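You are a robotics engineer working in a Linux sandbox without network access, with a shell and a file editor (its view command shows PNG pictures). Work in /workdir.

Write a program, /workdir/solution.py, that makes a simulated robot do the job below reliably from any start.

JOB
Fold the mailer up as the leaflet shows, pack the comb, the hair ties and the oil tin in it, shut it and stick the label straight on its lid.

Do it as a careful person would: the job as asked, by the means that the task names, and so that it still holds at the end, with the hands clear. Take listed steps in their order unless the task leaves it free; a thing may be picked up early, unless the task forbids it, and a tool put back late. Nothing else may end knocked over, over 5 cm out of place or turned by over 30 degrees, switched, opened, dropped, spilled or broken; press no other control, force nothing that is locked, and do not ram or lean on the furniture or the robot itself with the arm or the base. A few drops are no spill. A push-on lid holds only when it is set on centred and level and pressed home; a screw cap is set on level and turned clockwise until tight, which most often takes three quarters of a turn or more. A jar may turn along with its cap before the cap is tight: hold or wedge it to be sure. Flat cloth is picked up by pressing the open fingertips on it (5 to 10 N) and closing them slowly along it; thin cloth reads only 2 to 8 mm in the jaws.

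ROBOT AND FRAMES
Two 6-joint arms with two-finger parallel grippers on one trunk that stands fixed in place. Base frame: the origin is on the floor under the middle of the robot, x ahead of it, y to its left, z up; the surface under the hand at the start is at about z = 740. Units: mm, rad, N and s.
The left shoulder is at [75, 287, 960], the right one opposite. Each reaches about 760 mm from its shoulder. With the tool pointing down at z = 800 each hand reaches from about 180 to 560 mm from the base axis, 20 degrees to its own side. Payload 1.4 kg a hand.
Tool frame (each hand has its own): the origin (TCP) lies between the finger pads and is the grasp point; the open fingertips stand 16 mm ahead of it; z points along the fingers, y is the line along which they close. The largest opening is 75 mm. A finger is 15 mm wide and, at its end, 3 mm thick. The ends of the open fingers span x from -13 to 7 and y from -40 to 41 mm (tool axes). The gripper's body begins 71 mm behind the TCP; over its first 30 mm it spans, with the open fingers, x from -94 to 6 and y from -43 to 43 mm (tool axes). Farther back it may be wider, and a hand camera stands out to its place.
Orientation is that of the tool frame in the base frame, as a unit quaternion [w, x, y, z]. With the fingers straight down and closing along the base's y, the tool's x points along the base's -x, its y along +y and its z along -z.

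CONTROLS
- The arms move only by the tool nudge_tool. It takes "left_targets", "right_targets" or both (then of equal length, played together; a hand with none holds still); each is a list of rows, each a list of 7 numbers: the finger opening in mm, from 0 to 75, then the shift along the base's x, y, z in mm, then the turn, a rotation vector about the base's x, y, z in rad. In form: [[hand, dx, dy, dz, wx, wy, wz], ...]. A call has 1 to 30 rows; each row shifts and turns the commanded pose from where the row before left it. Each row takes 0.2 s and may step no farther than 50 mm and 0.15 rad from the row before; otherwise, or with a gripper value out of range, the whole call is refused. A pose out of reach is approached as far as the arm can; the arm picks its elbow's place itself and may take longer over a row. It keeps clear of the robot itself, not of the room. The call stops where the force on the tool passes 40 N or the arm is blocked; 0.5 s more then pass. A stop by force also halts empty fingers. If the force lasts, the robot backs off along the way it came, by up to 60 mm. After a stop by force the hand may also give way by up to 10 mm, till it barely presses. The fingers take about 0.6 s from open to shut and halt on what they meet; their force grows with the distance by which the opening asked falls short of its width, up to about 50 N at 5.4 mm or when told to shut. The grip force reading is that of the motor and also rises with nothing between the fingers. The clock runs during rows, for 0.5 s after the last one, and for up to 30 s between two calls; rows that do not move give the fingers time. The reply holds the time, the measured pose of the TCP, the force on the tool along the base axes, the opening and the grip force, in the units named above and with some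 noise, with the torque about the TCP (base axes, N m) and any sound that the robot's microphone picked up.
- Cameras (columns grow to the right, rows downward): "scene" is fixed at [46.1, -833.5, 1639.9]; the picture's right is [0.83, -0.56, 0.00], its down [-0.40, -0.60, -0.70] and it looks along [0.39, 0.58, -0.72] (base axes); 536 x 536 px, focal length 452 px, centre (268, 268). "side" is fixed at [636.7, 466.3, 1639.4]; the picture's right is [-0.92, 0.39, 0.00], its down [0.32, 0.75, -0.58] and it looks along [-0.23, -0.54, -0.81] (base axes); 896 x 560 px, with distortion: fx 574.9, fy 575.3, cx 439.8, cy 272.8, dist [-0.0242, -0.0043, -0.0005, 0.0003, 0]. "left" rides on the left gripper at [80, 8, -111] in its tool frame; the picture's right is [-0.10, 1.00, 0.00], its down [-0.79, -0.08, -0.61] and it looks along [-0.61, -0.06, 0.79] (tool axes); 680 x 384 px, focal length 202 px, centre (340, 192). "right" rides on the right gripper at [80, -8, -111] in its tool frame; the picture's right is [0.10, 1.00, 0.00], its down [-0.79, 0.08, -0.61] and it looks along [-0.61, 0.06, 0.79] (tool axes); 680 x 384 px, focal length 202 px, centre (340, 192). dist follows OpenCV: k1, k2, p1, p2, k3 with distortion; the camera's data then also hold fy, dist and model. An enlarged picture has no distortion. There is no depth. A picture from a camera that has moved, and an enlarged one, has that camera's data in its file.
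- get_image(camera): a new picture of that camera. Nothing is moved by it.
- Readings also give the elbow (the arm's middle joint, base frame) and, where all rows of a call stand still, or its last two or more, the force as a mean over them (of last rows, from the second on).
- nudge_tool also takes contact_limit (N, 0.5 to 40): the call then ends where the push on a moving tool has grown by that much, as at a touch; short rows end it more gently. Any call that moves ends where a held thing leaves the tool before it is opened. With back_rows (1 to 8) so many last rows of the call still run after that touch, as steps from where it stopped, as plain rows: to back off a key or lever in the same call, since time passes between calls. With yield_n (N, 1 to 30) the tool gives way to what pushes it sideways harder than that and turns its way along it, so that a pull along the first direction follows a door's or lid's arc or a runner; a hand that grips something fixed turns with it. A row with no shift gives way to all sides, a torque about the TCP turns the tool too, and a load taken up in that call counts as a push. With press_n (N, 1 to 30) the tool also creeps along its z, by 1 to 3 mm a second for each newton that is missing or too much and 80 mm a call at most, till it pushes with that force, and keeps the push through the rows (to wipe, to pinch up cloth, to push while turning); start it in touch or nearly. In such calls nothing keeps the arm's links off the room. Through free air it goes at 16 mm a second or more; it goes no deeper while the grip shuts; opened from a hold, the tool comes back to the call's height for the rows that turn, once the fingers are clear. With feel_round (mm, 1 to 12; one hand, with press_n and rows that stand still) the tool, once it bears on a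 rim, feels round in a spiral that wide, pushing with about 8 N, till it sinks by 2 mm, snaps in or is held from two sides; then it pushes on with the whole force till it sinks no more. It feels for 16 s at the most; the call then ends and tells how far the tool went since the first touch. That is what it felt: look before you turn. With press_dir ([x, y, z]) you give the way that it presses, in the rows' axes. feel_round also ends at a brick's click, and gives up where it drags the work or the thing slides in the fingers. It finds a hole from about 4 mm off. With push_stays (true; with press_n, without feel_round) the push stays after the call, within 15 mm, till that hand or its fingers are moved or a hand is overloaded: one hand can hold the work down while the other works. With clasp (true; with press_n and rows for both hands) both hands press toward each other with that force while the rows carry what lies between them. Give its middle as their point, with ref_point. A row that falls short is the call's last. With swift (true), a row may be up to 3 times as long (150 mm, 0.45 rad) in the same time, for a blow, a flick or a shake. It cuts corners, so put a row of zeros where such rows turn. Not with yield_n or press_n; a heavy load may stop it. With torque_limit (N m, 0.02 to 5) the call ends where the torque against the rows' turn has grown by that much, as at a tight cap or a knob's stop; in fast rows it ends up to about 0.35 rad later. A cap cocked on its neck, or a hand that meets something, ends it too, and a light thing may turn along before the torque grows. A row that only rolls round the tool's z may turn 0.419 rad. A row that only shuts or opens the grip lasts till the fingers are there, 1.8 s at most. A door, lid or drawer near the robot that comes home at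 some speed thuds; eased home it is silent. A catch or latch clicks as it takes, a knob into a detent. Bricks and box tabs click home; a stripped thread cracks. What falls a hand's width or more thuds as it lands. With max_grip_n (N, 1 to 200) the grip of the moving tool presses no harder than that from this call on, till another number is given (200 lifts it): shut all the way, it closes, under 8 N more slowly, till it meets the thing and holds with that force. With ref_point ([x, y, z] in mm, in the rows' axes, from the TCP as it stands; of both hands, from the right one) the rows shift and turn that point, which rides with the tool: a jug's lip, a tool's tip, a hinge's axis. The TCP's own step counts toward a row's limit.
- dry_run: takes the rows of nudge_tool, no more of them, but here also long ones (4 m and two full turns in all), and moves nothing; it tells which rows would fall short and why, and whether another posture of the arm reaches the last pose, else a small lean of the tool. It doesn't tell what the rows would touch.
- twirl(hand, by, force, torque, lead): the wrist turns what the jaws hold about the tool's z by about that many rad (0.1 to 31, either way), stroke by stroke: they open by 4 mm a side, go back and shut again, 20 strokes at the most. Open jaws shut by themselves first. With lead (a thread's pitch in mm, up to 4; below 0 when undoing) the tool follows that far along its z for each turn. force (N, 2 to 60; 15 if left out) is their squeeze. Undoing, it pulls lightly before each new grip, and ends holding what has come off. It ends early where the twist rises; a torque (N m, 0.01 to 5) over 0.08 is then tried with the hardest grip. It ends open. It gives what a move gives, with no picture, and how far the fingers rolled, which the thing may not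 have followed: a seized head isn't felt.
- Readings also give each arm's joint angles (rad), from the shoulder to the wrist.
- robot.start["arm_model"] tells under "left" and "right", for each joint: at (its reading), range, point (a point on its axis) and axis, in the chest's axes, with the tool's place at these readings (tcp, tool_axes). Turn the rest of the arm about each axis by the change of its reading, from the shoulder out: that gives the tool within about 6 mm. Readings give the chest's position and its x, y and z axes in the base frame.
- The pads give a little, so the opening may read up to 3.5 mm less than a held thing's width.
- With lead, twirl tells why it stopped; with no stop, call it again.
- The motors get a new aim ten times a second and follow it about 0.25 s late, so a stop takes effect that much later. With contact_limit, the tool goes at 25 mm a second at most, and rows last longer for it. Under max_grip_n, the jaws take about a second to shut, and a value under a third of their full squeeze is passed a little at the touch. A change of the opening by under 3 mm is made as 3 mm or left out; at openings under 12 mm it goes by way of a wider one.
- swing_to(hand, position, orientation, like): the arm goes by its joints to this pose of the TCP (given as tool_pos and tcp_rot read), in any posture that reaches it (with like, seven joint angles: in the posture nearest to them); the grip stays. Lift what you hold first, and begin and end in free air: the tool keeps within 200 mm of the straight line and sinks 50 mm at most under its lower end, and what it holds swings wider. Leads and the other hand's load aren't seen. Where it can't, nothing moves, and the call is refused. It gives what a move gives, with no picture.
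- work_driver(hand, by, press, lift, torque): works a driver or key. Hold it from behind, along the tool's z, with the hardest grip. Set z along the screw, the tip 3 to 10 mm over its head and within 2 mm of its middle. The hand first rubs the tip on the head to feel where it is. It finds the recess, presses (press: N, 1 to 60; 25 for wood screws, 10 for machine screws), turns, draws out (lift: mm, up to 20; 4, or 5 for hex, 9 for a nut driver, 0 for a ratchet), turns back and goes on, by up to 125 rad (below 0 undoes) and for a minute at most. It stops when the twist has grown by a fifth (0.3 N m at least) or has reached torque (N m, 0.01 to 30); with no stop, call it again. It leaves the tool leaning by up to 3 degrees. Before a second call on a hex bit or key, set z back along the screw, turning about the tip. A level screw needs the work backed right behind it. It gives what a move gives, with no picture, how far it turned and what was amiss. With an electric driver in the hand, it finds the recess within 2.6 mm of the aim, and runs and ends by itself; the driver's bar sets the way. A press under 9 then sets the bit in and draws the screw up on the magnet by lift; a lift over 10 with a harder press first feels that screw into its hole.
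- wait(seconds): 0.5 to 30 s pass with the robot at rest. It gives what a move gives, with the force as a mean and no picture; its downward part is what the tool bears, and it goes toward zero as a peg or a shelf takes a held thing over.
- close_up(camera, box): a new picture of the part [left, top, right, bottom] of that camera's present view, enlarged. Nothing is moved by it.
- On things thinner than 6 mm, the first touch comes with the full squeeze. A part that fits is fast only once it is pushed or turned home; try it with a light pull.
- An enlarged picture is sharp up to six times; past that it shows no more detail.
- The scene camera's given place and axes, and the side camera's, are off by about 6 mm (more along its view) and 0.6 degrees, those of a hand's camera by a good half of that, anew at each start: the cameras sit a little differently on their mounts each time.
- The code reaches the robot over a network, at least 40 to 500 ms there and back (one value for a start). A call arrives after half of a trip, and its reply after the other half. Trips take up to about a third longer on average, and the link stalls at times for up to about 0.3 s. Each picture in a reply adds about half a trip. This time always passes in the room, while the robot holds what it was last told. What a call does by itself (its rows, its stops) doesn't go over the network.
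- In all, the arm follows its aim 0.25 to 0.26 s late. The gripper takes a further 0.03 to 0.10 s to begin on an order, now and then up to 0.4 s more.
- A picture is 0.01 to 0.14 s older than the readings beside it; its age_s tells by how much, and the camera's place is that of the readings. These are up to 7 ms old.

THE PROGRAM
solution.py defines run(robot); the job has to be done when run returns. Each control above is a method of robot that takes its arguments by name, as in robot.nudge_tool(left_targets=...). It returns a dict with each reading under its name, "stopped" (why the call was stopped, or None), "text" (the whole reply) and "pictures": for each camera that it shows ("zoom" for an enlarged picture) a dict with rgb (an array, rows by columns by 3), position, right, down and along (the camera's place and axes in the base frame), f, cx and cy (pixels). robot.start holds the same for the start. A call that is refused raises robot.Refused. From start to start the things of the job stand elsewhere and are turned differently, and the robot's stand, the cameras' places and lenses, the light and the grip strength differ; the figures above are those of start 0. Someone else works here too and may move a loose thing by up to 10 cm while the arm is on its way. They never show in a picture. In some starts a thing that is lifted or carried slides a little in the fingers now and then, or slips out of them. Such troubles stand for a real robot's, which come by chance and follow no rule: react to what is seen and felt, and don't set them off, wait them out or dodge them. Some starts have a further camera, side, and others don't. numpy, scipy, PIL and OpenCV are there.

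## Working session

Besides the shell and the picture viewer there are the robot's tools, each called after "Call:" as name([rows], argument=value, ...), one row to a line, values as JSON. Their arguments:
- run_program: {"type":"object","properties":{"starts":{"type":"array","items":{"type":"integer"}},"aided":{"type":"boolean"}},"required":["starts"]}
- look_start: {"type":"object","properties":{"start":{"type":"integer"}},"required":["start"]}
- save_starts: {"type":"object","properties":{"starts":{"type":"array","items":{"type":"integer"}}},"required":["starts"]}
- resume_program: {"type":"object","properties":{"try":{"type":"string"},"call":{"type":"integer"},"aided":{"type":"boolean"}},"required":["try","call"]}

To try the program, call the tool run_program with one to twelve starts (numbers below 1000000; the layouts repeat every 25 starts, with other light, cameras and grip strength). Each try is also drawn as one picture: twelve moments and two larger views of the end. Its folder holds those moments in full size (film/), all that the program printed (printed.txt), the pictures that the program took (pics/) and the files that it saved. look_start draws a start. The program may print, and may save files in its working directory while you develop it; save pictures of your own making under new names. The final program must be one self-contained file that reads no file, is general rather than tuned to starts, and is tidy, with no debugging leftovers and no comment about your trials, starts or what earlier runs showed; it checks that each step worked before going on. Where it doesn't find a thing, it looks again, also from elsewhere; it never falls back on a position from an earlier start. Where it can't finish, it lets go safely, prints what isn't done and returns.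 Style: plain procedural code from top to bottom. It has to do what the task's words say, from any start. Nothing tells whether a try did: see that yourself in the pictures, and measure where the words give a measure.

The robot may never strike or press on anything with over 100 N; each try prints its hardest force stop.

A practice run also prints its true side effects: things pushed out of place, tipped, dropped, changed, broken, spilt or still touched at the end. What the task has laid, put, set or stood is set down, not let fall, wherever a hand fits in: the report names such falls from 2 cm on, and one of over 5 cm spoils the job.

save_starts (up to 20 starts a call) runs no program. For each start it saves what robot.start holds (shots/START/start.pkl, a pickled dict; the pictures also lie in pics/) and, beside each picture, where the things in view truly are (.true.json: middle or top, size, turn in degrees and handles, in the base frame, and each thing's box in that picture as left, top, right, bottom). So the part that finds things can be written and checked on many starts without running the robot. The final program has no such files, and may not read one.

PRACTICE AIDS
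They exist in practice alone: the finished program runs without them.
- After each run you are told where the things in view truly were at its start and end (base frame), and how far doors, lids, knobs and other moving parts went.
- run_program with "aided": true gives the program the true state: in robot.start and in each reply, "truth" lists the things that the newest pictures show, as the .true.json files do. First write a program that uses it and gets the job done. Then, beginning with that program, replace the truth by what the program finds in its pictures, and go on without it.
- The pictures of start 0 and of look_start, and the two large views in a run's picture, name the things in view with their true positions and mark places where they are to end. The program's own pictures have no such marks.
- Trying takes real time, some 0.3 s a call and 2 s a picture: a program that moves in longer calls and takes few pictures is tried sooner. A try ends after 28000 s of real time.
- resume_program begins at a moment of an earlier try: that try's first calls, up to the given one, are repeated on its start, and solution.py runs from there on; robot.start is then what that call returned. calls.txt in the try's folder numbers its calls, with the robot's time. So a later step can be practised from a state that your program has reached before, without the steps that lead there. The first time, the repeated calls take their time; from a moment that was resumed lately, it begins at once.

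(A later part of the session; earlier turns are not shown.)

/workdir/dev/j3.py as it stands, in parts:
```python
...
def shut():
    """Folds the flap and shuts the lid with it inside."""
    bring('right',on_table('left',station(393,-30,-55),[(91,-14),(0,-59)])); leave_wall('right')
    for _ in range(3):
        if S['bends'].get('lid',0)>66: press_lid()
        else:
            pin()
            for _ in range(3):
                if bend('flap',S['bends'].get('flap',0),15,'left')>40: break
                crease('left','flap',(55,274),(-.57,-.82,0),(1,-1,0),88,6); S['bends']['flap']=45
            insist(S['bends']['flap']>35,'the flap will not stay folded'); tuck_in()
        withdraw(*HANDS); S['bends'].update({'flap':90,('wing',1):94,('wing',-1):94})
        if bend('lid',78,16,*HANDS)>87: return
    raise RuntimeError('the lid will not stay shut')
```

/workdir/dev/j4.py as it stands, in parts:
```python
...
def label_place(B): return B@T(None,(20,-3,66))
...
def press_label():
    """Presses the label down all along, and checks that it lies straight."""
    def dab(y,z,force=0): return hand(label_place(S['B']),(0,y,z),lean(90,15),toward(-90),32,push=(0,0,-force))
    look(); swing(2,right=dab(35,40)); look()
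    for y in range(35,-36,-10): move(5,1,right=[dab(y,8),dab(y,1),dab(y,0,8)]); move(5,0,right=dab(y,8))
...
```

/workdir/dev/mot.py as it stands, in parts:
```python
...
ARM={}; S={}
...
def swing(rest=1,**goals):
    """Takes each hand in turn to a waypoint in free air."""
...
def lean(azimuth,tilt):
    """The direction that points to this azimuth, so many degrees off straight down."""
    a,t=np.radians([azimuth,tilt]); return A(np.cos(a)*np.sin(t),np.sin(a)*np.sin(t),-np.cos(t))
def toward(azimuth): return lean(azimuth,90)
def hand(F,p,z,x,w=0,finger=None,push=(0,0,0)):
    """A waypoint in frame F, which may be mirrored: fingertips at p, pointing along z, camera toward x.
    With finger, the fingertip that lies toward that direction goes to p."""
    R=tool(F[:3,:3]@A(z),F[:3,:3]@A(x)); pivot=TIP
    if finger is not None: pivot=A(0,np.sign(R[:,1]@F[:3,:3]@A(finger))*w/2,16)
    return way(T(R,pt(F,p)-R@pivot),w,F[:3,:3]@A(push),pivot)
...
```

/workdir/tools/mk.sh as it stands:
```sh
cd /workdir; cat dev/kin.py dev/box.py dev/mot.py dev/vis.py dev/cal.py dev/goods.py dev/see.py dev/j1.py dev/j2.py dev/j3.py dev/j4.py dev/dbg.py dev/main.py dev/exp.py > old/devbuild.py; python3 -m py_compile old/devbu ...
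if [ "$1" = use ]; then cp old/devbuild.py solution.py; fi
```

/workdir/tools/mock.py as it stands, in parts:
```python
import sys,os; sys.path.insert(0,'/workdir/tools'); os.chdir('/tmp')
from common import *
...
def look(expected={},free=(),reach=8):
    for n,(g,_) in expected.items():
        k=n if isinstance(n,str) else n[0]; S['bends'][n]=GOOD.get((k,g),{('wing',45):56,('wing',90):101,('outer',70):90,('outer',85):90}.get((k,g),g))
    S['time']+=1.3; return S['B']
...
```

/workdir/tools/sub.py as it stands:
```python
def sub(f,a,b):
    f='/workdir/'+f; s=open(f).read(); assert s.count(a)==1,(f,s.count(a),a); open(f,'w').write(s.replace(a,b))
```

```bash
cd /workdir; cat > /tmp/e.py <<'E'
import sys,re; sys.path.insert(0,'/workdir/tools')
from sub import sub
sub('dev/j3.py',"[(91,-14),(0,-59)]","[(91,-14),(0,-40)]")
sub('dev/j4.py',"""    def dab(y,z,force=0): return hand(label_place(S['B']),(0,y,z),lean(90,15),toward(-90),32,push=(0,0,-force))
    look(); swing(2,right=dab(35,40)); look()""","""    tilt=np.clip((math.dist(look()[:2,3],ARM['right']['pt'][0,:2])-420)/3,15,35)
    def dab(y,z,force=0): return hand(label_place(S['B']),(0,y,z),lean(90,tilt),toward(-90),32,push=(0,0,-force))
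    swing(2,right=dab(35,40)); look()""")
E
python3 /tmp/e.py; sh tools/mk.sh use; S=1 python3 tools/mock.py 'clear_table,raise_front,raise_back,fold_sides,pack,fold_wings,shut,stick_label' 11 | tail -5;  python3 tools/mock.py 'to_end,stick_label' 1 6 16 21 13; echo '{"halt":0}' > opt.json
```

```text
  drag right [461.  52.] -67
  drag left [365. 110.] -90
  drag right [441.  26.] -46
  peel:pinch label       r  j(17, 'l', 4) plat 103 arm 97 link (45, 'l', 'cam', 'outer-') block (-6, 'r', 'tip', 'label')
  cpu 17 time 1179 [array([391.,  81., -35.]), array([407.,  51., -35.]), array([347.,  91., -35.])]
layout 1
  peel:pinch label       r  j(19, 'r', 4) plat 154 arm 494 link (109, 'r', 'body', 'table') block (-7, 'r', 'tip', 'label')
layout 6
  peel:pinch label       r  j(17, 'r', 4) plat 58 arm 507 link (109, 'r', 'body', 'table') block (-7, 'r', 'tip', 'label')
layout 16
  peel:pinch label       r  j(19, 'r', 4) plat 35 arm 474 link (109, 'r', 'body', 'table') block (-6, 'r', 'tip', 'label')
layout 21
  peel:pinch label       r  j(18, 'r', 4) plat 39 arm 505 link (124, 'r', 'body', 'table') block (-7, 'r', 'tip', 'label')
layout 13
  peel:pinch label       r  j(18, 'r', 4) plat 157 arm 249 link (41, 'r', 'body', 'lid') block (-6, 'r', 'tip', 'label')
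```

Call:
run_program(starts=[511,536,561,506,516,521,500,501,502,503,504,505], aided=true)

```text
start 511: the program ran to its end; ended at 873 s after 644 calls; force stops 1, the hardest at 40 N; side effects: kit box on the floor; picture: runs/091_start511/film.png
truly, at the start (base frame, mm): mailer middle [388.0, 136.0, 741.0], turned -50.0 degrees; comb middle [299.0, 467.0, 748.0], turned -168.0 degrees; mailer inside top [391.0, 139.0, 743.0], turned -50.0 degrees; hair ties middle [494.0, 578.0, 748.0], turned -123.0 degrees; oil tin middle [247.0, 603.0, 749.0], turned -173.0 degrees; label middle [729.0, 24.0, 815.0], turned -41.0 degrees; mailer front wall middle [318.0, 78.0, 741.0], turned to -0.0 degrees (shut 90.0, open 0.0); mailer left front ear middle [241.0, 172.0, 741.0], turned to -0.0 degrees (shut 90.0, open 0.0); mailer right front ear middle [397.0, -14.0, 741.0], turned to -0.0 degrees (shut 90.0, open 0.0); mailer left outer wall middle [304.0, 237.0, 741.0], turned to -0.0 degrees (shut 90.0, open 0.0); mailer right outer wall middle [472.0, 36.0, 741.0], turned to -0.0 degrees (shut 90.0, open 0.0); mailer left wall top middle [281.0, 264.0, 741.0], turned to 0.0 degrees (shut 90.0, open 0.0); mailer right wall top middle [495.0, 8.0, 741.0], turned to 0.0 degrees (shut 90.0, open 0.0); mailer back wall middle [459.0, 195.0, 741.0], turned to -0.0 degrees (shut 90.0, open 0.0); mailer left inner wall middle [259.0, 291.0, 741.0], turned to 0.0 degrees (shut 90.0, open 0.0); mailer right inner wall middle [518.0, -19.0, 741.0], turned to 0.0 degrees (shut 90.0, open 0.0)
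truly, at the end (base frame, mm): mailer middle [210.0, -177.0, 35.0], turned 17.0 degrees; comb middle [535.0, 464.0, 748.0], turned -169.0 degrees; mailer inside top [209.0, -173.0, 38.0], turned 17.0 degrees; hair ties middle [312.0, 458.0, 748.0], turned -144.0 degrees; oil tin middle [414.0, 460.0, 749.0], turned 143.0 degrees; label middle [729.0, 24.0, 815.0], turned -41.0 degrees
truly, parts that move: mailer front wall turns from 90 (shut) to 0 (open) degrees: -0 at the start, -2.8 to 148.8 on the way, 90.7 at the end; mailer left front ear turns from 90 (shut) to 0 (open) degrees: -0 at the start, -29.4 to 151.6 on the way, 89.5 at the end; mailer right front ear turns from 90 (shut) to 0 (open) degrees: -0 at the start, -29.4 to 151.8 on the way, 89.5 at the end; mailer left outer wall turns from 90 (shut) to 0 (open) degrees: -0 at the start, -0 to 90.4 on the way, 89.6 at the end; mailer right outer wall turns from 90 (shut) to 0 (open) degrees: -0 at the start, -0.1 to 90.4 on the way, 89.6 at the end; mailer left wall top turns from 90 (shut) to 0 (open) degrees: 0 at the start, -0.1 to 99.4 on the way, 81 at the end; mailer right wall top turns from 90 (shut) to 0 (open) degrees: 0 at the start, -0.1 to 99.3 on the way, 92.4 at the end; mailer back wall turns from 90 (shut) to 0 (open) degrees: -0 at the start, -1.3 to 148.1 on the way, 88.1 at the end
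The left hand stays where it is: the left hand cannot reach its work.
The left hand stays where it is: the left hand cannot reach its work.
The right hand stays where it is: the right hand cannot reach its work.
Stopped: the mailer is not to be seen as it should be. Not done: the left side, packing, the wings, shutting the lid, laying the label, pressing the label down.

start 536: the program ran to its end; ended at 1052 s after 709 calls; force stops 0; side effects: none; picture: runs/091_start536/film.png
truly, at the start (base frame, mm): mailer middle [388.0, 136.0, 741.0], turned -50.0 degrees; comb middle [299.0, 467.0, 748.0], turned -168.0 degrees; mailer inside top [391.0, 139.0, 743.0], turned -50.0 degrees; hair ties middle [494.0, 578.0, 748.0], turned -123.0 degrees; oil tin middle [247.0, 603.0, 749.0], turned -173.0 degrees; label middle [729.0, 24.0, 815.0], turned -41.0 degrees; mailer left inner wall middle [259.0, 291.0, 741.0], turned to 0.0 degrees (shut 90.0, open 0.0); mailer right front ear middle [397.0, -14.0, 741.0], turned to -0.0 degrees (shut 90.0, open 0.0); mailer left wall top middle [281.0, 264.0, 741.0], turned to 0.0 degrees (shut 90.0, open 0.0)
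truly, at the end (base frame, mm): mailer middle [193.0, -249.0, 86.0], turned 24.0 degrees; comb middle [529.0, 462.0, 748.0], turned -169.0 degrees; mailer inside top [194.0, -253.0, 89.0], turned 24.0 degrees; hair ties middle [319.0, 461.0, 748.0], turned -145.0 degrees; oil tin middle [417.0, 459.0, 749.0], turned 142.0 degrees; label middle [729.0, 24.0, 815.0], turned -41.0 degrees
truly, parts that move: mailer left inner wall turns from 90 (shut) to 0 (open) degrees: 0 at the start, 0 to 109.7 on the way, 90.2 at the end; mailer right front ear turns from 90 (shut) to 0 (open) degrees: -0 at the start, -31.4 to 153.9 on the way, 89.5 at the end; mailer left wall top turns from 90 (shut) to 0 (open) degrees: 0 at the start, 0 to 99.2 on the way, 89.2 at the end; mailer left back ear turns from 90 (shut) to 0 (open) degrees: 0 at the start, -28.8 to 155.6 on the way, 89.5 at the end; mailer left outer wall turns from 90 (shut) to 0 (open) degrees: -0 at the start, -0 to 90.4 on the way, 89.6 at the end; mailer left lid wing turns from 90 (shut) to 0 (open) degrees: 0 at the start, -10 to 21.8 on the way, -1.7 at the end; mailer left front ear turns from 90 (shut) to 0 (open) degrees: -0 at the start, -31.4 to 152.8 on the way, 89.5 at the end; mailer back wall turns from 90 (shut) to 0 (open) degrees: -0 at the start, -1.4 to 148.4 on the way, 88.1 at the end
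The left hand stays where it is: the left hand cannot reach its work.
The left hand stays where it is: the left hand cannot reach its work.
The right hand stays where it is: the right hand cannot reach its work.
Stopped: the mailer is not to be seen as it should be. Not done: the left side, packing, the wings, shutting the lid, laying the label, pressing the label down.

start 561: the program ran to its end; ended at 1278 s after 700 calls; force stops 0; side effects: kit box on the floor; picture: runs/091_start561/film.png
truly, at the start (base frame, mm): mailer middle [388.0, 136.0, 741.0], turned -50.0 degrees; comb middle [299.0, 467.0, 748.0], turned -168.0 degrees; mailer inside top [391.0, 139.0, 743.0], turned -50.0 degrees; hair ties middle [494.0, 578.0, 748.0], turned -123.0 degrees; oil tin middle [247.0, 603.0, 749.0], turned -173.0 degrees; label middle [729.0, 24.0, 815.0], turned -41.0 degrees; mailer front wall middle [318.0, 78.0, 741.0], turned to -0.0 degrees (shut 90.0, open 0.0); mailer left front ear middle [241.0, 172.0, 741.0], turned to -0.0 degrees (shut 90.0, open 0.0); mailer right front ear middle [397.0, -14.0, 741.0], turned to -0.0 degrees (shut 90.0, open 0.0); mailer left inner wall middle [259.0, 291.0, 741.0], turned to 0.0 degrees (shut 90.0, open 0.0); mailer left wall top middle [281.0, 264.0, 741.0], turned to 0.0 degrees (shut 90.0, open 0.0); mailer left outer wall middle [304.0, 237.0, 741.0], turned to -0.0 degrees (shut 90.0, open 0.0); mailer right outer wall middle [472.0, 36.0, 741.0], turned to -0.0 degrees (shut 90.0, open 0.0); mailer left back ear middle [380.0, 287.0, 741.0], turned to 0.0 degrees (shut 90.0, open 0.0); mailer right wall top middle [495.0, 8.0, 741.0], turned to 0.0 degrees (shut 90.0, open 0.0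); mailer back wall middle [459.0, 195.0, 741.0], turned to -0.0 degrees (shut 90.0, open 0.0)
truly, at the end (base frame, mm): mailer middle [310.0, 19.0, 60.0], turned -81.0 degrees; comb middle [534.0, 466.0, 748.0], turned -169.0 degrees; mailer inside top [311.0, 19.0, 56.0], turned -81.0 degrees; hair ties middle [330.0, 460.0, 748.0], turned -169.0 degrees; oil tin middle [420.0, 462.0, 749.0], turned 143.0 degrees; label middle [729.0, 24.0, 815.0], turned -41.0 degrees
truly, parts that move: mailer front wall turns from 90 (shut) to 0 (open) degrees: -0 at the start, -2.7 to 149.9 on the way, 91.1 at the end; mailer left front ear turns from 90 (shut) to 0 (open) degrees: -0 at the start, -34.4 to 159.3 on the way, 89.5 at the end; mailer right front ear turns from 90 (shut) to 0 (open) degrees: -0 at the start, -34.4 to 150.9 on the way, 89.5 at the end; mailer left inner wall turns from 90 (shut) to 0 (open) degrees: 0 at the start, 0 to 110.7 on the way, 85.6 at the end; mailer left wall top turns from 90 (shut) to 0 (open) degrees: 0 at the start, 0 to 99.2 on the way, 93.8 at the end; mailer left outer wall turns from 90 (shut) to 0 (open) degrees: -0 at the start, -0 to 90.4 on the way, 89.6 at the end; mailer right outer wall turns from 90 (shut) to 0 (open) degrees: -0 at the start, -0.1 to 90.4 on the way, 89.6 at the end; mailer left back ear turns from 90 (shut) to 0 (open) degrees: 0 at the start, -29.8 to 153.6 on the way, 89.5 at the end
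The left hand stays where it is: the left hand cannot reach its work.
The left hand stays where it is: the left hand cannot reach its work.
The right hand stays where it is: the right hand cannot reach its work.
Stopped: the mailer is not to be seen as it should be. Not done: the left side, packing, the wings, shutting the lid, laying the label, pressing the label down.

start 506: the program ran to its end; ended at 1344 s after 829 calls; force stops 0; side effects: none; picture: runs/091_start506/film.png
truly, at the start (base frame, mm): mailer middle [291.0, -47.0, 741.0], turned -75.0 degrees; comb middle [561.0, 274.0, 748.0], turned 129.0 degrees; mailer inside top [295.0, -46.0, 743.0], turned -75.0 degrees; hair ties middle [353.0, 330.0, 748.0], turned -87.0 degrees; oil tin middle [437.0, 227.0, 749.0], turned -38.0 degrees; label middle [375.0, -365.0, 815.0], turned -63.0 degrees; mailer left back ear middle [347.0, 93.0, 741.0], turned to 0.0 degrees (shut 90.0, open 0.0); mailer left inner wall middle [239.0, 148.0, 741.0], turned to 0.0 degrees (shut 90.0, open 0.0); mailer left wall top middle [248.0, 114.0, 741.0], turned to 0.0 degrees (shut 90.0, open 0.0); mailer left lid wing middle [438.0, 107.0, 741.0], turned to 0.0 degrees (shut 90.0, open 0.0); mailer left outer wall middle [257.0, 79.0, 741.0], turned to -0.0 degrees (shut 90.0, open 0.0); mailer front wall middle [203.0, -71.0, 741.0], turned to 0.0 degrees (shut 90.0, open 0.0); mailer back wall middle [380.0, -23.0, 741.0], turned to -0.0 degrees (shut 90.0, open 0.0); mailer left front ear middle [173.0, 47.0, 741.0], turned to -0.0 degrees (shut 90.0, open 0.0); mailer right front ear middle [236.0, -188.0, 741.0], turned to -0.0 degrees (shut 90.0, open 0.0); mailer right outer wall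 middle [325.0, -174.0, 741.0], turned to -0.0 degrees (shut 90.0, open 0.0)
truly, at the end (base frame, mm): mailer middle [374.0, -41.0, 741.0], turned -58.0 degrees; comb middle [403.0, -19.0, 751.0], turned 122.0 degrees; mailer inside top [377.0, -39.0, 743.0], turned -58.0 degrees; hair ties middle [375.0, -72.0, 751.0], turned 122.0 degrees; oil tin middle [337.0, -11.0, 752.0], turned -100.0 degrees; label middle [378.0, -58.0, 806.0], turned -56.0 degrees; label feeder middle [413.0, -346.0, 777.0], turned -63.0 degrees; mailer right front ear middle [397.0, -139.0, 773.0], turned to 89.5 degrees (shut 90.0, open 0.0); mailer right wall top middle [425.0, -122.0, 806.0], turned to 93.9 degrees (shut 90.0, open 0.0); mailer front wall middle [324.0, -73.0, 774.0], turned to 89.3 degrees (shut 90.0, open 0.0); mailer tuck flap middle [326.0, -71.0, 773.0], turned to 88.4 degrees (shut 90.0, open 0.0); mailer right outer wall middle [427.0, -124.0, 774.0], turned to 89.6 degrees (shut 90.0, open 0.0); mailer right lid wing middle [420.0, -113.0, 780.0], turned to 93.4 degrees (shut 90.0, open 0.0); mailer right inner wall middle [423.0, -118.0, 774.0], turned to 85.5 degrees (shut 90.0, open 0.0); mailer left wall top middle [323.0, 39.0, 806.0], turned to 93.4 degrees (shut 90.0, open 0.0); mailer lid middle [374.0, -41.0, 804.0], turned to 91.2 degrees (shut 90.0, open 0.0)
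truly, parts that move: mailer left back ear turns from 90 (shut) to 0 (open) degrees: 0 at the start, -27.4 to 149.5 on the way, 89.5 at the end; mailer left inner wall turns from 90 (shut) to 0 (open) degrees: 0 at the start, 0 to 109.9 on the way, 86 at the end; mailer left wall top turns from 90 (shut) to 0 (open) degrees: 0 at the start, 0 to 99.8 on the way, 93.4 at the end; mailer left lid wing turns from 90 (shut) to 0 (open) degrees: 0 at the start, -2.5 to 159.8 on the way, 94.5 at the end; mailer left outer wall turns from 90 (shut) to 0 (open) degrees: -0 at the start, -0.1 to 90.4 on the way, 89.6 at the end; mailer front wall turns from 90 (shut) to 0 (open) degrees: 0 at the start, 0 to 148.8 on the way, 89.3 at the end; mailer back wall turns from 90 (shut) to 0 (open) degrees: -0 at the start, -0.1 to 147.6 on the way, 91.1 at the end; mailer left front ear turns from 90 (shut) to 0 (open) degrees: -0 at the start, -29.4 to 152.6 on the way, 89.5 at the end

start 516: the program ran to its end; ended at 1654 s after 877 calls; force stops 1, the hardest at 40 N; side effects: none; picture: runs/091_start516/film.png
truly, at the start (base frame, mm): mailer middle [338.0, -103.0, 741.0], turned -83.0 degrees; comb middle [498.0, 144.0, 748.0], turned -156.0 degrees; mailer inside top [342.0, -102.0, 743.0], turned -83.0 degrees; hair ties middle [356.0, 193.0, 748.0], turned 5.0 degrees; oil tin middle [628.0, 67.0, 749.0], turned 13.0 degrees; label middle [379.0, -437.0, 815.0], turned -67.0 degrees; mailer right outer wall middle [354.0, -233.0, 741.0], turned to -0.0 degrees (shut 90.0, open 0.0); mailer right wall top middle [359.0, -268.0, 741.0], turned to 0.0 degrees (shut 90.0, open 0.0); mailer right front ear middle [264.0, -234.0, 741.0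], turned to -0.0 degrees (shut 90.0, open 0.0); mailer right back ear middle [443.0, -211.0, 741.0], turned to 0.0 degrees (shut 90.0, open 0.0); mailer right inner wall middle [363.0, -303.0, 741.0], turned to 0.0 degrees (shut 90.0, open 0.0); mailer front wall middle [247.0, -114.0, 741.0], turned to 0.0 degrees (shut 90.0, open 0.0); mailer back wall middle [429.0, -91.0, 741.0], turned to -0.0 degrees (shut 90.0, open 0.0); mailer right lid wing middle [532.0, -190.0, 741.0], turned to 0.0 degrees (shut 90.0, open 0.0); label feeder middle [419.0, -420.0, 777.0], turned -67.0 degrees; mailer lid middle [518.0, -80.0, 741.0], turned to -0.0 degrees (shut 90.0, open 0.0)
truly, at the end (base frame, mm): mailer middle [392.0, -37.0, 741.0], turned -58.0 degrees; comb middle [424.0, -19.0, 751.0], turned 122.0 degrees; mailer inside top [396.0, -35.0, 743.0], turned -58.0 degrees; hair ties middle [395.0, -69.0, 751.0], turned -58.0 degrees; oil tin middle [353.0, -4.0, 752.0], turned -8.0 degrees; label middle [401.0, -55.0, 806.0], turned -58.0 degrees; label feeder middle [419.0, -420.0, 777.0], turned -67.0 degrees; mailer right front ear middle [415.0, -135.0, 773.0], turned to 89.5 degrees (shut 90.0, open 0.0); mailer right wall top middle [443.0, -118.0, 806.0], turned to 94.0 degrees (shut 90.0, open 0.0); mailer front wall middle [342.0, -69.0, 774.0], turned to 89.3 degrees (shut 90.0, open 0.0); mailer tuck flap middle [345.0, -67.0, 773.0], turned to 88.4 degrees (shut 90.0, open 0.0); mailer right outer wall middle [445.0, -121.0, 774.0], turned to 89.6 degrees (shut 90.0, open 0.0); mailer right lid wing middle [439.0, -109.0, 780.0], turned to 93.1 degrees (shut 90.0, open 0.0); mailer right inner wall middle [441.0, -115.0, 774.0], turned to 85.3 degrees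 (shut 90.0, open 0.0); mailer left wall top middle [342.0, 43.0, 806.0], turned to 90.9 degrees (shut 90.0, open 0.0); mailer left back ear middle [369.0, 60.0, 772.0], turned to 89.5 degrees (shut 90.0, open 0.0)
truly, parts that move: mailer right outer wall turns from 90 (shut) to 0 (open) degrees: -0 at the start, -0 to 90.5 on the way, 89.6 at the end; mailer right wall top turns from 90 (shut) to 0 (open) degrees: 0 at the start, -0.1 to 99.2 on the way, 94 at the end; mailer right front ear turns from 90 (shut) to 0 (open) degrees: -0 at the start, -30.5 to 151.2 on the way, 89.5 at the end; mailer right back ear turns from 90 (shut) to 0 (open) degrees: 0 at the start, -27.8 to 146.9 on the way, 89.5 at the end; mailer right inner wall turns from 90 (shut) to 0 (open) degrees: 0 at the start, 0 to 103.9 on the way, 85.3 at the end; mailer front wall turns from 90 (shut) to 0 (open) degrees: 0 at the start, 0 to 149.1 on the way, 89.3 at the end; mailer back wall turns from 90 (shut) to 0 (open) degrees: -0 at the start, -0.1 to 147.9 on the way, 91.1 at the end; mailer right lid wing turns from 90 (shut) to 0 (open) degrees: 0 at the start, 0 to 160.8 on the way, 93.1 at the end

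start 521: the program ran to its end; ended at 589 s after 414 calls; force stops 6, the hardest at 40 N; side effects: none; picture: runs/091_start521/film.png
truly, at the start (base frame, mm): mailer middle [316.0, -50.0, 741.0], turned -116.0 degrees; comb middle [577.0, 112.0, 748.0], turned -125.0 degrees; mailer inside top [319.0, -51.0, 743.0], turned -116.0 degrees; hair ties middle [326.0, 265.0, 748.0], turned -70.0 degrees; oil tin middle [526.0, 315.0, 749.0], turned -68.0 degrees; label middle [344.0, -419.0, 815.0], turned -76.0 degrees; mailer right outer wall middle [258.0, -167.0, 741.0], turned to -0.0 degrees (shut 90.0, open 0.0); mailer right back ear middle [344.0, -198.0, 741.0], turned to 0.0 degrees (shut 90.0, open 0.0); mailer back wall middle [398.0, -90.0, 741.0], turned to -0.0 degrees (shut 90.0, open 0.0); mailer right wall top middle [243.0, -200.0, 741.0], turned to 0.0 degrees (shut 90.0, open 0.0); mailer right front ear middle [182.0, -119.0, 741.0], turned to -0.0 degrees (shut 90.0, open 0.0); mailer right inner wall middle [227.0, -231.0, 741.0], turned to 0.0 degrees (shut 90.0, open 0.0); mailer front wall middle [234.0, -10.0, 741.0], turned to 0.0 degrees (shut 90.0, open 0.0); mailer right lid wing middle [430.0, -229.0, 741.0], turned to 0.0 degrees (shut 90.0, open 0.0); mailer lid middle [479.0, -129.0, 741.0], turned to -0.0 degrees (shut 90.0, open 0.0); mailer left front ear middle [288.0, 99.0, 741.0], turned to -0.0 degrees (shut 90.0, open 0.0)
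truly, at the end (base frame, mm): mailer middle [410.0, 78.0, 742.0], turned -36.0 degrees; comb middle [545.0, 471.0, 748.0], turned -168.0 degrees; mailer inside top [413.0, 81.0, 743.0], turned -36.0 degrees; hair ties middle [334.0, 462.0, 748.0], turned 11.0 degrees; oil tin middle [425.0, 467.0, 749.0], turned -58.0 degrees; label middle [344.0, -419.0, 815.0], turned -76.0 degrees; label feeder middle [386.0, -408.0, 777.0], turned -76.0 degrees; mailer left back ear middle [365.0, 222.0, 742.0], turned to 0.4 degrees (shut 90.0, open 0.0); mailer left lid wing middle [428.0, 290.0, 742.0], turned to 0.3 degrees (shut 90.0, open 0.0); mailer left inner wall middle [247.0, 197.0, 742.0], turned to -0.0 degrees (shut 90.0, open 0.0); mailer left wall top middle [275.0, 176.0, 742.0], turned to 0.0 degrees (shut 90.0, open 0.0); mailer left outer wall middle [304.0, 155.0, 742.0], turned to 0.5 degrees (shut 90.0, open 0.0); mailer left front ear middle [266.0, 86.0, 766.0], turned to 0.2 degrees (shut 90.0, open 0.0); mailer lid middle [517.0, 225.0, 742.0], turned to -0.0 degrees (shut 90.0, open 0.0); mailer back wall middle [464.0, 152.0, 742.0], turned to 0.0 degrees (shut 90.0, open 0.0); mailer right front ear middle [462.0, -57.0, 766.0], turned to -0.0 degrees (shut 90.0, open 0.0)
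truly, parts that move: mailer right outer wall turns from 90 (shut) to 0 (open) degrees: -0 at the start, -0 to 0.8 on the way, 0.1 at the end; mailer right back ear turns from 90 (shut) to 0 (open) degrees: 0 at the start, 0 to 0.6 on the way, 0.5 at the end; mailer back wall turns from 90 (shut) to 0 (open) degrees: -0 at the start, -0.2 to 2.3 on the way, 0 at the end; mailer right wall top turns from 90 (shut) to 0 (open) degrees: 0 at the start, -0.2 to 0.1 on the way, -0.2 at the end; mailer right front ear turns from 90 (shut) to 0 (open) degrees: -0 at the start, -0 to -0 on the way, -0 at the end; mailer right inner wall turns from 90 (shut) to 0 (open) degrees: 0 at the start, -0.1 to 0 on the way, -0.1 at the end; mailer front wall turns from 90 (shut) to 0 (open) degrees: 0 at the start, 0 to 92.1 on the way, 51.1 at the end; mailer right lid wing turns from 90 (shut) to 0 (open) degrees: 0 at the start, 0 to 0.2 on the way, 0.1 at the end
Stopped: the left hand cannot reach its work. Not done: the front wall, the back wall, the right side, the left side, packing, the wings, shutting the lid, laying the label, pressing the label down.

start 500: the program ran to its end; ended at 1226 s after 813 calls; force stops 0; side effects: none; picture: runs/091_start500/film.png
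truly, at the start (base frame, mm): mailer middle [277.0, -119.0, 741.0], turned -109.0 degrees; comb middle [609.0, -22.0, 748.0], turned -86.0 degrees; mailer inside top [281.0, -120.0, 743.0], turned -109.0 degrees; hair ties middle [272.0, 241.0, 748.0], turned -31.0 degrees; oil tin middle [508.0, 249.0, 749.0], turned 157.0 degrees; label middle [471.0, -350.0, 815.0], turned -115.0 degrees; mailer left inner wall middle [343.0, 72.0, 741.0], turned to 0.0 degrees (shut 90.0, open 0.0); mailer back wall middle [363.0, -149.0, 741.0], turned to -0.0 degrees (shut 90.0, open 0.0); mailer left wall top middle [332.0, 39.0, 741.0], turned to 0.0 degrees (shut 90.0, open 0.0); mailer right outer wall middle [234.0, -243.0, 741.0], turned to -0.0 degrees (shut 90.0, open 0.0); mailer right back ear middle [322.0, -263.0, 741.0], turned to 0.0 degrees (shut 90.0, open 0.0); mailer left outer wall middle [320.0, 5.0, 741.0], turned to -0.0 degrees (shut 90.0, open 0.0); mailer front wall middle [191.0, -89.0, 741.0], turned to 0.0 degrees (shut 90.0, open 0.0); mailer left front ear middle [231.0, 25.0, 741.0], turned to -0.0 degrees (shut 90.0, open 0.0); mailer right wall top middle [222.0, -277.0, 741.0], turned to 0.0 degrees (shut 90.0, open 0.0); mailer right front ear middle [152.0, -204.0, 741.0], turned to -0.0 degrees (shut 90.0, open 0.0)
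truly, at the end (base frame, mm): mailer middle [362.0, 30.0, 741.0], turned -44.0 degrees; comb middle [376.0, 65.0, 751.0], turned -42.0 degrees; mailer inside top [365.0, 33.0, 743.0], turned -44.0 degrees; hair ties middle [381.0, 0.0, 760.0], turned 48.0 degrees; oil tin middle [443.0, 447.0, 749.0], turned 173.0 degrees; label middle [471.0, -350.0, 815.0], turned -115.0 degrees; mailer left lid wing middle [324.0, 151.0, 865.0], turned to -1.4 degrees (shut 90.0, open 0.0); mailer tuck flap middle [404.0, 74.0, 950.0], turned to -0.0 degrees (shut 90.0, open 0.0); mailer left wall top middle [293.0, 96.0, 806.0], turned to 93.6 degrees (shut 90.0, open 0.0); mailer left back ear middle [316.0, 120.0, 773.0], turned to 89.5 degrees (shut 90.0, open 0.0); mailer lid middle [404.0, 74.0, 864.0], turned to -0.5 degrees (shut 90.0, open 0.0); mailer left outer wall middle [291.0, 99.0, 774.0], turned to 89.6 degrees (shut 90.0, open 0.0); mailer left inner wall middle [296.0, 94.0, 774.0], turned to 85.8 degrees (shut 90.0, open 0.0); label feeder middle [510.0, -369.0, 777.0], turned -115.0 degrees; mailer left front ear middle [271.0, 73.0, 773.0], turned to 89.5 degrees (shut 90.0, open 0.0); mailer back wall middle [403.0, 73.0, 774.0], turned to 89.7 degrees (shut 90.0, open 0.0)
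truly, parts that move: mailer left inner wall turns from 90 (shut) to 0 (open) degrees: 0 at the start, 0 to 105.4 on the way, 85.8 at the end; mailer back wall turns from 90 (shut) to 0 (open) degrees: -0 at the start, -0.6 to 146.9 on the way, 89.7 at the end; mailer left wall top turns from 90 (shut) to 0 (open) degrees: 0 at the start, 0 to 99.7 on the way, 93.6 at the end; mailer right outer wall turns from 90 (shut) to 0 (open) degrees: -0 at the start, -0.1 to 90.4 on the way, 89.6 at the end; mailer right back ear turns from 90 (shut) to 0 (open) degrees: 0 at the start, -25.8 to 146.9 on the way, 89.5 at the end; mailer left outer wall turns from 90 (shut) to 0 (open) degrees: -0 at the start, -0 to 90.4 on the way, 89.6 at the end; mailer front wall turns from 90 (shut) to 0 (open) degrees: 0 at the start, 0 to 148.9 on the way, 89.5 at the end; mailer left front ear turns from 90 (shut) to 0 (open) degrees: -0 at the start, -29.7 to 152.5 on the way, 89.5 at the end
Stopped: the hair ties is not to be seen. Not done: packing, the wings, shutting the lid, laying the label, pressing the label down.

start 501: the program ran to its end; ended at 1346 s after 831 calls; force stops 0; side effects: none; picture: runs/091_start501/film.png
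truly, at the start (base frame, mm): mailer middle [413.0, -140.0, 741.0], turned -100.0 degrees; comb middle [575.0, 231.0, 748.0], turned 58.0 degrees; mailer inside top [417.0, -141.0, 743.0], turned -100.0 degrees; hair ties middle [382.0, 171.0, 748.0], turned -10.0 degrees; oil tin middle [404.0, 289.0, 749.0], turned 98.0 degrees; label middle [590.0, -444.0, 815.0], turned -73.0 degrees; mailer left front ear middle [346.0, -5.0, 741.0], turned to -0.0 degrees (shut 90.0, open 0.0); mailer left inner wall middle [449.0, 59.0, 741.0], turned to 0.0 degrees (shut 90.0, open 0.0); mailer front wall middle [323.0, -124.0, 741.0], turned to 0.0 degrees (shut 90.0, open 0.0); mailer left wall top middle [443.0, 24.0, 741.0], turned to 0.0 degrees (shut 90.0, open 0.0); mailer left outer wall middle [437.0, -11.0, 741.0], turned to -0.0 degrees (shut 90.0, open 0.0); mailer right front ear middle [303.0, -243.0, 741.0], turned to -0.0 degrees (shut 90.0, open 0.0); mailer right outer wall middle [389.0, -269.0, 741.0], turned to -0.0 degrees (shut 90.0, open 0.0); mailer right wall top middle [383.0, -304.0, 741.0], turned to 0.0 degrees (shut 90.0, open 0.0); mailer back wall middle [503.0, -157.0, 741.0], turned to -0.0 degrees (shut 90.0, open 0.0); mailer right inner wall middle [377.0, -339.0, 741.0], turned to 0.0 degrees (shut 90.0, open 0.0)
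truly, at the end (base frame, mm): mailer middle [395.0, -39.0, 741.0], turned -57.0 degrees; comb middle [418.0, -8.0, 751.0], turned -58.0 degrees; mailer inside top [398.0, -37.0, 743.0], turned -57.0 degrees; hair ties middle [397.0, -71.0, 751.0], turned -58.0 degrees; oil tin middle [354.0, -6.0, 752.0], turned 30.0 degrees; label middle [402.0, -56.0, 806.0], turned -58.0 degrees; mailer right front ear middle [420.0, -136.0, 773.0], turned to 89.5 degrees (shut 90.0, open 0.0); mailer right wall top middle [447.0, -118.0, 806.0], turned to 93.0 degrees (shut 90.0, open 0.0); mailer front wall middle [345.0, -71.0, 774.0], turned to 89.3 degrees (shut 90.0, open 0.0); mailer tuck flap middle [348.0, -70.0, 773.0], turned to 88.4 degrees (shut 90.0, open 0.0); mailer right outer wall middle [449.0, -121.0, 774.0], turned to 89.6 degrees (shut 90.0, open 0.0); mailer right lid wing middle [442.0, -109.0, 780.0], turned to 95.3 degrees (shut 90.0, open 0.0); mailer right inner wall middle [445.0, -115.0, 774.0], turned to 86.4 degrees (shut 90.0, open 0.0); mailer left wall top middle [343.0, 41.0, 806.0], turned to 92.1 degrees (shut 90.0, open 0.0); mailer lid middle [395.0, -39.0, 804.0], turned to 91.2 degrees (shut 90.0, open 0.0); mailer left back ear middle [370.0, 58.0, 772.0], turned to 89.5 degrees (shut 90.0, open 0.0)
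truly, parts that move: mailer left front ear turns from 90 (shut) to 0 (open) degrees: -0 at the start, -29.4 to 154 on the way, 89.5 at the end; mailer left inner wall turns from 90 (shut) to 0 (open) degrees: 0 at the start, 0 to 109 on the way, 87.3 at the end; mailer front wall turns from 90 (shut) to 0 (open) degrees: 0 at the start, 0 to 148.8 on the way, 89.3 at the end; mailer left wall top turns from 90 (shut) to 0 (open) degrees: 0 at the start, 0 to 99.7 on the way, 92.1 at the end; mailer left outer wall turns from 90 (shut) to 0 (open) degrees: -0 at the start, -0 to 90.4 on the way, 89.6 at the end; mailer right front ear turns from 90 (shut) to 0 (open) degrees: -0 at the start, -29.4 to 150 on the way, 89.5 at the end; mailer right outer wall turns from 90 (shut) to 0 (open) degrees: -0 at the start, -0.1 to 90.4 on the way, 89.6 at the end; mailer right wall top turns from 90 (shut) to 0 (open) degrees: 0 at the start, 0 to 99.2 on the way, 93 at the end

start 502: the program ran to its end; ended at 218 s after 154 calls; force stops 0; side effects: none; picture: runs/091_start502/film.png
truly, at the start (base frame, mm): mailer middle [301.0, -119.0, 741.0], turned -90.0 degrees; comb middle [474.0, 107.0, 748.0], turned 161.0 degrees; mailer inside top [305.0, -119.0, 743.0], turned -90.0 degrees; hair ties middle [429.0, 211.0, 748.0], turned 128.0 degrees; oil tin middle [624.0, 78.0, 749.0], turned 109.0 degrees; label middle [447.0, -387.0, 815.0], turned -57.0 degrees; mailer right back ear middle [392.0, -240.0, 741.0], turned to 0.0 degrees (shut 90.0, open 0.0); mailer right outer wall middle [302.0, -250.0, 741.0], turned to -0.0 degrees (shut 90.0, open 0.0); mailer right wall top middle [303.0, -286.0, 741.0], turned to 0.0 degrees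 (shut 90.0, open 0.0); mailer right inner wall middle [303.0, -321.0, 741.0], turned to 0.0 degrees (shut 90.0, open 0.0); label feeder middle [483.0, -363.0, 777.0], turned -57.0 degrees; mailer right lid wing middle [484.0, -229.0, 741.0], turned to 0.0 degrees (shut 90.0, open 0.0); mailer back wall middle [393.0, -118.0, 741.0], turned to -0.0 degrees (shut 90.0, open 0.0); mailer right front ear middle [212.0, -241.0, 741.0], turned to -0.0 degrees (shut 90.0, open 0.0); mailer lid middle [483.0, -118.0, 741.0], turned to -0.0 degrees (shut 90.0, open 0.0); mailer front wall middle [210.0, -120.0, 741.0], turned to 0.0 degrees (shut 90.0, open 0.0)
truly, at the end (base frame, mm): mailer middle [301.0, -119.0, 741.0], turned -90.0 degrees; comb middle [522.0, 460.0, 748.0], turned -169.0 degrees; mailer inside top [305.0, -119.0, 743.0], turned -90.0 degrees; hair ties middle [317.0, 456.0, 748.0], turned -169.0 degrees; oil tin middle [718.0, 49.0, 749.0], turned 109.0 degrees; label middle [447.0, -387.0, 815.0], turned -57.0 degrees; mailer right wall top middle [303.0, -286.0, 741.0], turned to 0.0 degrees (shut 90.0, open 0.0); mailer right inner wall middle [303.0, -321.0, 741.0], turned to 0.0 degrees (shut 90.0, open 0.0); mailer right outer wall middle [302.0, -250.0, 741.0], turned to -0.0 degrees (shut 90.0, open 0.0); mailer right front ear middle [212.0, -241.0, 741.0], turned to -0.0 degrees (shut 90.0, open 0.0); mailer right back ear middle [392.0, -240.0, 741.0], turned to 0.0 degrees (shut 90.0, open 0.0); mailer front wall middle [210.0, -120.0, 741.0], turned to 0.0 degrees (shut 90.0, open 0.0); label feeder middle [483.0, -363.0, 777.0], turned -57.0 degrees; mailer back wall middle [393.0, -118.0, 741.0], turned to -0.0 degrees (shut 90.0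, open 0.0); mailer right lid wing middle [484.0, -229.0, 741.0], turned to 0.0 degrees (shut 90.0, open 0.0); mailer left inner wall middle [300.0, 83.0, 741.0], turned to 0.0 degrees (shut 90.0, open 0.0)
truly, parts that move: mailer right back ear turns from 90 (shut) to 0 (open) degrees: 0 at the start, 0 to 0 on the way, 0 at the end; mailer right outer wall turns from 90 (shut) to 0 (open) degrees: -0 at the start, -0 to -0 on the way, -0 at the end; mailer right wall top turns from 90 (shut) to 0 (open) degrees: 0 at the start, 0 to 0 on the way, 0 at the end; mailer right inner wall turns from 90 (shut) to 0 (open) degrees: 0 at the start, 0 to 0 on the way, 0 at the end; mailer right lid wing turns from 90 (shut) to 0 (open) degrees: 0 at the start, 0 to 0 on the way, 0 at the end; mailer back wall turns from 90 (shut) to 0 (open) degrees: -0 at the start, -0 to -0 on the way, -0 at the end; mailer right front ear turns from 90 (shut) to 0 (open) degrees: -0 at the start, -0 to -0 on the way, -0 at the end; mailer lid turns from 90 (shut) to 0 (open) degrees: -0 at the start, -0 to -0 on the way, -0 at the end
Stopped: the oil tin is out of reach. Not done: putting the goods aside, the front wall, the back wall, the right side, the left side, packing, the wings, shutting the lid, laying the label, pressing the label down.

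start 503: the program ran to its end; ended at 1865 s after 908 calls; force stops 2, the hardest at 40 N; side effects: none; picture: runs/091_start503/film.png
truly, at the start (base frame, mm): mailer middle [345.0, -126.0, 741.0], turned -61.0 degrees; comb middle [359.0, 211.0, 748.0], turned -109.0 degrees; mailer inside top [349.0, -124.0, 743.0], turned -61.0 degrees; hair ties middle [512.0, 306.0, 748.0], turned -10.0 degrees; oil tin middle [543.0, 161.0, 749.0], turned -37.0 degrees; label middle [529.0, -373.0, 815.0], turned -83.0 degrees; mailer right outer wall middle [410.0, -240.0, 741.0], turned to -0.0 degrees (shut 90.0, open 0.0); mailer front wall middle [266.0, -171.0, 741.0], turned to 0.0 degrees (shut 90.0, open 0.0); mailer right front ear middle [326.0, -276.0, 741.0], turned to -0.0 degrees (shut 90.0, open 0.0); mailer left inner wall middle [246.0, 50.0, 741.0], turned to 0.0 degrees (shut 90.0, open 0.0); mailer left back ear middle [364.0, 24.0, 741.0], turned to 0.0 degrees (shut 90.0, open 0.0); mailer left wall top middle [263.0, 19.0, 741.0], turned to 0.0 degrees (shut 90.0, open 0.0); mailer right wall top middle [427.0, -272.0, 741.0], turned to 0.0 degrees (shut 90.0, open 0.0); mailer left outer wall middle [281.0, -12.0, 741.0], turned to -0.0 degrees (shut 90.0, open 0.0); mailer left lid wing middle [449.0, 60.0, 741.0], turned to 0.0 degrees (shut 90.0, open 0.0); mailer back wall middle [425.0, -81.0, 741.0], turned to -0.0 degrees (shut 90.0, open 0.0)
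truly, at the end (base frame, mm): mailer middle [391.0, -32.0, 741.0], turned -56.0 degrees; comb middle [412.0, 1.0, 751.0], turned 124.0 degrees; mailer inside top [394.0, -30.0, 743.0], turned -56.0 degrees; hair ties middle [395.0, -65.0, 751.0], turned -56.0 degrees; oil tin middle [352.0, -3.0, 752.0], turned -89.0 degrees; label middle [399.0, -52.0, 806.0], turned -57.0 degrees; mailer right front ear middle [417.0, -129.0, 773.0], turned to 89.5 degrees (shut 90.0, open 0.0); mailer right wall top middle [444.0, -111.0, 806.0], turned to 94.4 degrees (shut 90.0, open 0.0); mailer front wall middle [341.0, -66.0, 774.0], turned to 89.3 degrees (shut 90.0, open 0.0); mailer tuck flap middle [344.0, -64.0, 773.0], turned to 88.4 degrees (shut 90.0, open 0.0); mailer right lid wing middle [440.0, -103.0, 780.0], turned to 92.6 degrees (shut 90.0, open 0.0); mailer right outer wall middle [446.0, -114.0, 774.0], turned to 89.6 degrees (shut 90.0, open 0.0); mailer right inner wall middle [442.0, -108.0, 774.0], turned to 84.9 degrees (shut 90.0, open 0.0); mailer left wall top middle [337.0, 46.0, 806.0], turned to 92.6 degrees (shut 90.0, open 0.0); mailer left back ear middle [363.0, 64.0, 772.0], turned to 89.5 degrees (shut 90.0, open 0.0); mailer lid middle [391.0, -32.0, 804.0], turned to 91.2 degrees (shut 90.0, open 0.0)
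truly, parts that move: mailer right outer wall turns from 90 (shut) to 0 (open) degrees: -0 at the start, -0.1 to 90.4 on the way, 89.6 at the end; mailer front wall turns from 90 (shut) to 0 (open) degrees: 0 at the start, 0 to 148.9 on the way, 89.3 at the end; mailer right front ear turns from 90 (shut) to 0 (open) degrees: -0 at the start, -30 to 152.3 on the way, 89.5 at the end; mailer left inner wall turns from 90 (shut) to 0 (open) degrees: 0 at the start, 0 to 111.3 on the way, 86.8 at the end; mailer left back ear turns from 90 (shut) to 0 (open) degrees: 0 at the start, -18.7 to 149.1 on the way, 89.5 at the end; mailer left wall top turns from 90 (shut) to 0 (open) degrees: 0 at the start, -0.1 to 99.7 on the way, 92.6 at the end; mailer right wall top turns from 90 (shut) to 0 (open) degrees: 0 at the start, 0 to 98.9 on the way, 94.4 at the end; mailer left outer wall turns from 90 (shut) to 0 (open) degrees: -0 at the start, -0 to 90.4 on the way, 89.6 at the end

start 504: the program ran to its end; ended at 1451 s after 895 calls; force stops 0; side effects: none; picture: runs/091_start504/film.png
truly, at the start (base frame, mm): mailer middle [357.0, -96.0, 741.0], turned -108.0 degrees; comb middle [647.0, 220.0, 748.0], turned 93.0 degrees; mailer inside top [360.0, -97.0, 743.0], turned -108.0 degrees; hair ties middle [401.0, 236.0, 748.0], turned -80.0 degrees; oil tin middle [522.0, 155.0, 749.0], turned -38.0 degrees; label middle [526.0, -399.0, 815.0], turned -72.0 degrees; mailer right outer wall middle [316.0, -220.0, 741.0], turned to -0.0 degrees (shut 90.0, open 0.0); mailer right front ear middle [233.0, -183.0, 741.0], turned to -0.0 degrees (shut 90.0, open 0.0); mailer front wall middle [270.0, -67.0, 741.0], turned to 0.0 degrees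 (shut 90.0, open 0.0); mailer right wall top middle [304.0, -254.0, 741.0], turned to 0.0 degrees (shut 90.0, open 0.0); mailer right inner wall middle [293.0, -288.0, 741.0], turned to 0.0 degrees (shut 90.0, open 0.0); mailer right back ear middle [404.0, -239.0, 741.0], turned to 0.0 degrees (shut 90.0, open 0.0); mailer back wall middle [444.0, -125.0, 741.0], turned to -0.0 degrees (shut 90.0, open 0.0); mailer left front ear middle [309.0, 47.0, 741.0], turned to -0.0 degrees (shut 90.0, open 0.0); mailer left inner wall middle [420.0, 96.0, 741.0], turned to 0.0 degrees (shut 90.0, open 0.0); mailer left wall top middle [409.0, 63.0, 741.0], turned to 0.0 degrees (shut 90.0, open 0.0)
truly, at the end (base frame, mm): mailer middle [388.0, -35.0, 741.0], turned -56.0 degrees; comb middle [412.0, -5.0, 751.0], turned -56.0 degrees; mailer inside top [392.0, -33.0, 743.0], turned -56.0 degrees; hair ties middle [389.0, -63.0, 751.0], turned -57.0 degrees; oil tin middle [350.0, -7.0, 752.0], turned -90.0 degrees; label middle [396.0, -52.0, 806.0], turned -56.0 degrees; mailer right front ear middle [414.0, -132.0, 773.0], turned to 89.5 degrees (shut 90.0, open 0.0); mailer right wall top middle [442.0, -114.0, 806.0], turned to 93.2 degrees (shut 90.0, open 0.0); mailer front wall middle [339.0, -68.0, 774.0], turned to 89.3 degrees (shut 90.0, open 0.0); mailer tuck flap middle [342.0, -66.0, 773.0], turned to 88.4 degrees (shut 90.0, open 0.0); mailer right outer wall middle [443.0, -116.0, 774.0], turned to 89.6 degrees (shut 90.0, open 0.0); mailer right lid wing middle [436.0, -105.0, 780.0], turned to 95.0 degrees (shut 90.0, open 0.0); mailer right inner wall middle [439.0, -111.0, 774.0], turned to 86.2 degrees (shut 90.0, open 0.0); mailer left wall top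 middle [335.0, 44.0, 807.0], turned to 87.8 degrees (shut 90.0, open 0.0); mailer lid middle [389.0, -35.0, 804.0], turned to 91.2 degrees (shut 90.0, open 0.0); mailer left back ear middle [362.0, 62.0, 772.0], turned to 89.5 degrees (shut 90.0, open 0.0)
truly, parts that move: mailer right outer wall turns from 90 (shut) to 0 (open) degrees: -0 at the start, -0 to 90.4 on the way, 89.6 at the end; mailer right front ear turns from 90 (shut) to 0 (open) degrees: -0 at the start, -28.2 to 152.5 on the way, 89.5 at the end; mailer front wall turns from 90 (shut) to 0 (open) degrees: 0 at the start, 0 to 148.5 on the way, 89.3 at the end; mailer right wall top turns from 90 (shut) to 0 (open) degrees: 0 at the start, -0.1 to 98.8 on the way, 93.2 at the end; mailer right inner wall turns from 90 (shut) to 0 (open) degrees: 0 at the start, -0.1 to 110.1 on the way, 86.2 at the end; mailer right back ear turns from 90 (shut) to 0 (open) degrees: 0 at the start, -27.8 to 149.2 on the way, 89.5 at the end; mailer back wall turns from 90 (shut) to 0 (open) degrees: -0 at the start, -0.1 to 147.7 on the way, 91.1 at the end; mailer left front ear turns from 90 (shut) to 0 (open) degrees: -0 at the start, -28.2 to 152.1 on the way, 89.5 at the end

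start 505: the program ran to its end; ended at 1455 s after 921 calls; force stops 1, the hardest at 40 N; side effects: none; picture: runs/091_start505/film.png
truly, at the start (base frame, mm): mailer middle [359.0, -80.0, 741.0], turned -79.0 degrees; comb middle [708.0, 198.0, 748.0], turned 70.0 degrees; mailer inside top [363.0, -80.0, 743.0], turned -79.0 degrees; hair ties middle [546.0, 173.0, 748.0], turned -138.0 degrees; oil tin middle [555.0, 290.0, 749.0], turned -173.0 degrees; label middle [570.0, -483.0, 815.0], turned -78.0 degrees; mailer right outer wall middle [384.0, -209.0, 741.0], turned to -0.0 degrees (shut 90.0, open 0.0); mailer right wall top middle [390.0, -244.0, 741.0], turned to 0.0 degrees (shut 90.0, open 0.0); mailer right front ear middle [293.0, -216.0, 741.0], turned to -0.0 degrees (shut 90.0, open 0.0); mailer right back ear middle [470.0, -182.0, 741.0], turned to 0.0 degrees (shut 90.0, open 0.0); mailer right inner wall middle [397.0, -279.0, 741.0], turned to 0.0 degrees (shut 90.0, open 0.0); mailer front wall middle [269.0, -98.0, 741.0], turned to 0.0 degrees (shut 90.0, open 0.0); mailer back wall middle [449.0, -63.0, 741.0], turned to -0.0 degrees (shut 90.0, open 0.0); mailer right lid wing middle [559.0, -155.0, 741.0], turned to 0.0 degrees (shut 90.0, open 0.0); mailer lid middle [537.0, -46.0, 741.0], turned to -0.0 degrees (shut 90.0, open 0.0); mailer left outer wall middle [334.0, 48.0, 741.0], turned to -0.0 degrees (shut 90.0, open 0.0)
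truly, at the end (base frame, mm): mailer middle [380.0, -39.0, 741.0], turned -57.0 degrees; comb middle [405.0, -10.0, 751.0], turned -57.0 degrees; mailer inside top [383.0, -37.0, 743.0], turned -57.0 degrees; hair ties middle [380.0, -68.0, 751.0], turned 124.0 degrees; oil tin middle [341.0, -9.0, 752.0], turned 119.0 degrees; label middle [389.0, -59.0, 806.0], turned -57.0 degrees; mailer right front ear middle [405.0, -137.0, 773.0], turned to 89.5 degrees (shut 90.0, open 0.0); mailer right wall top middle [432.0, -119.0, 806.0], turned to 94.4 degrees (shut 90.0, open 0.0); mailer front wall middle [330.0, -72.0, 774.0], turned to 89.3 degrees (shut 90.0, open 0.0); mailer tuck flap middle [333.0, -70.0, 773.0], turned to 88.5 degrees (shut 90.0, open 0.0); mailer right lid wing middle [427.0, -110.0, 780.0], turned to 94.8 degrees (shut 90.0, open 0.0); mailer right outer wall middle [434.0, -122.0, 774.0], turned to 89.6 degrees (shut 90.0, open 0.0); mailer right inner wall middle [430.0, -116.0, 774.0], turned to 84.9 degrees (shut 90.0, open 0.0); mailer left wall top middle [328.0, 40.0, 806.0], turned to 92.6 degrees (shut 90.0, open 0.0); mailer lid middle [380.0, -39.0, 804.0], turned to 91.1 degrees (shut 90.0, open 0.0); mailer left back ear middle [355.0, 58.0, 772.0], turned to 89.5 degrees (shut 90.0, open 0.0)
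truly, parts that move: mailer right outer wall turns from 90 (shut) to 0 (open) degrees: -0 at the start, -0.1 to 90.4 on the way, 89.6 at the end; mailer right wall top turns from 90 (shut) to 0 (open) degrees: 0 at the start, -0.1 to 99 on the way, 94.4 at the end; mailer right front ear turns from 90 (shut) to 0 (open) degrees: -0 at the start, -29.6 to 151.2 on the way, 89.5 at the end; mailer right back ear turns from 90 (shut) to 0 (open) degrees: 0 at the start, -27.8 to 148.1 on the way, 89.5 at the end; mailer right inner wall turns from 90 (shut) to 0 (open) degrees: 0 at the start, -0.1 to 111.8 on the way, 84.9 at the end; mailer front wall turns from 90 (shut) to 0 (open) degrees: 0 at the start, 0 to 148.9 on the way, 89.3 at the end; mailer back wall turns from 90 (shut) to 0 (open) degrees: -0 at the start, -0.2 to 148 on the way, 91.1 at the end; mailer right lid wing turns from 90 (shut) to 0 (open) degrees: 0 at the start, 0 to 160.8 on the way, 94.8 at the end
```

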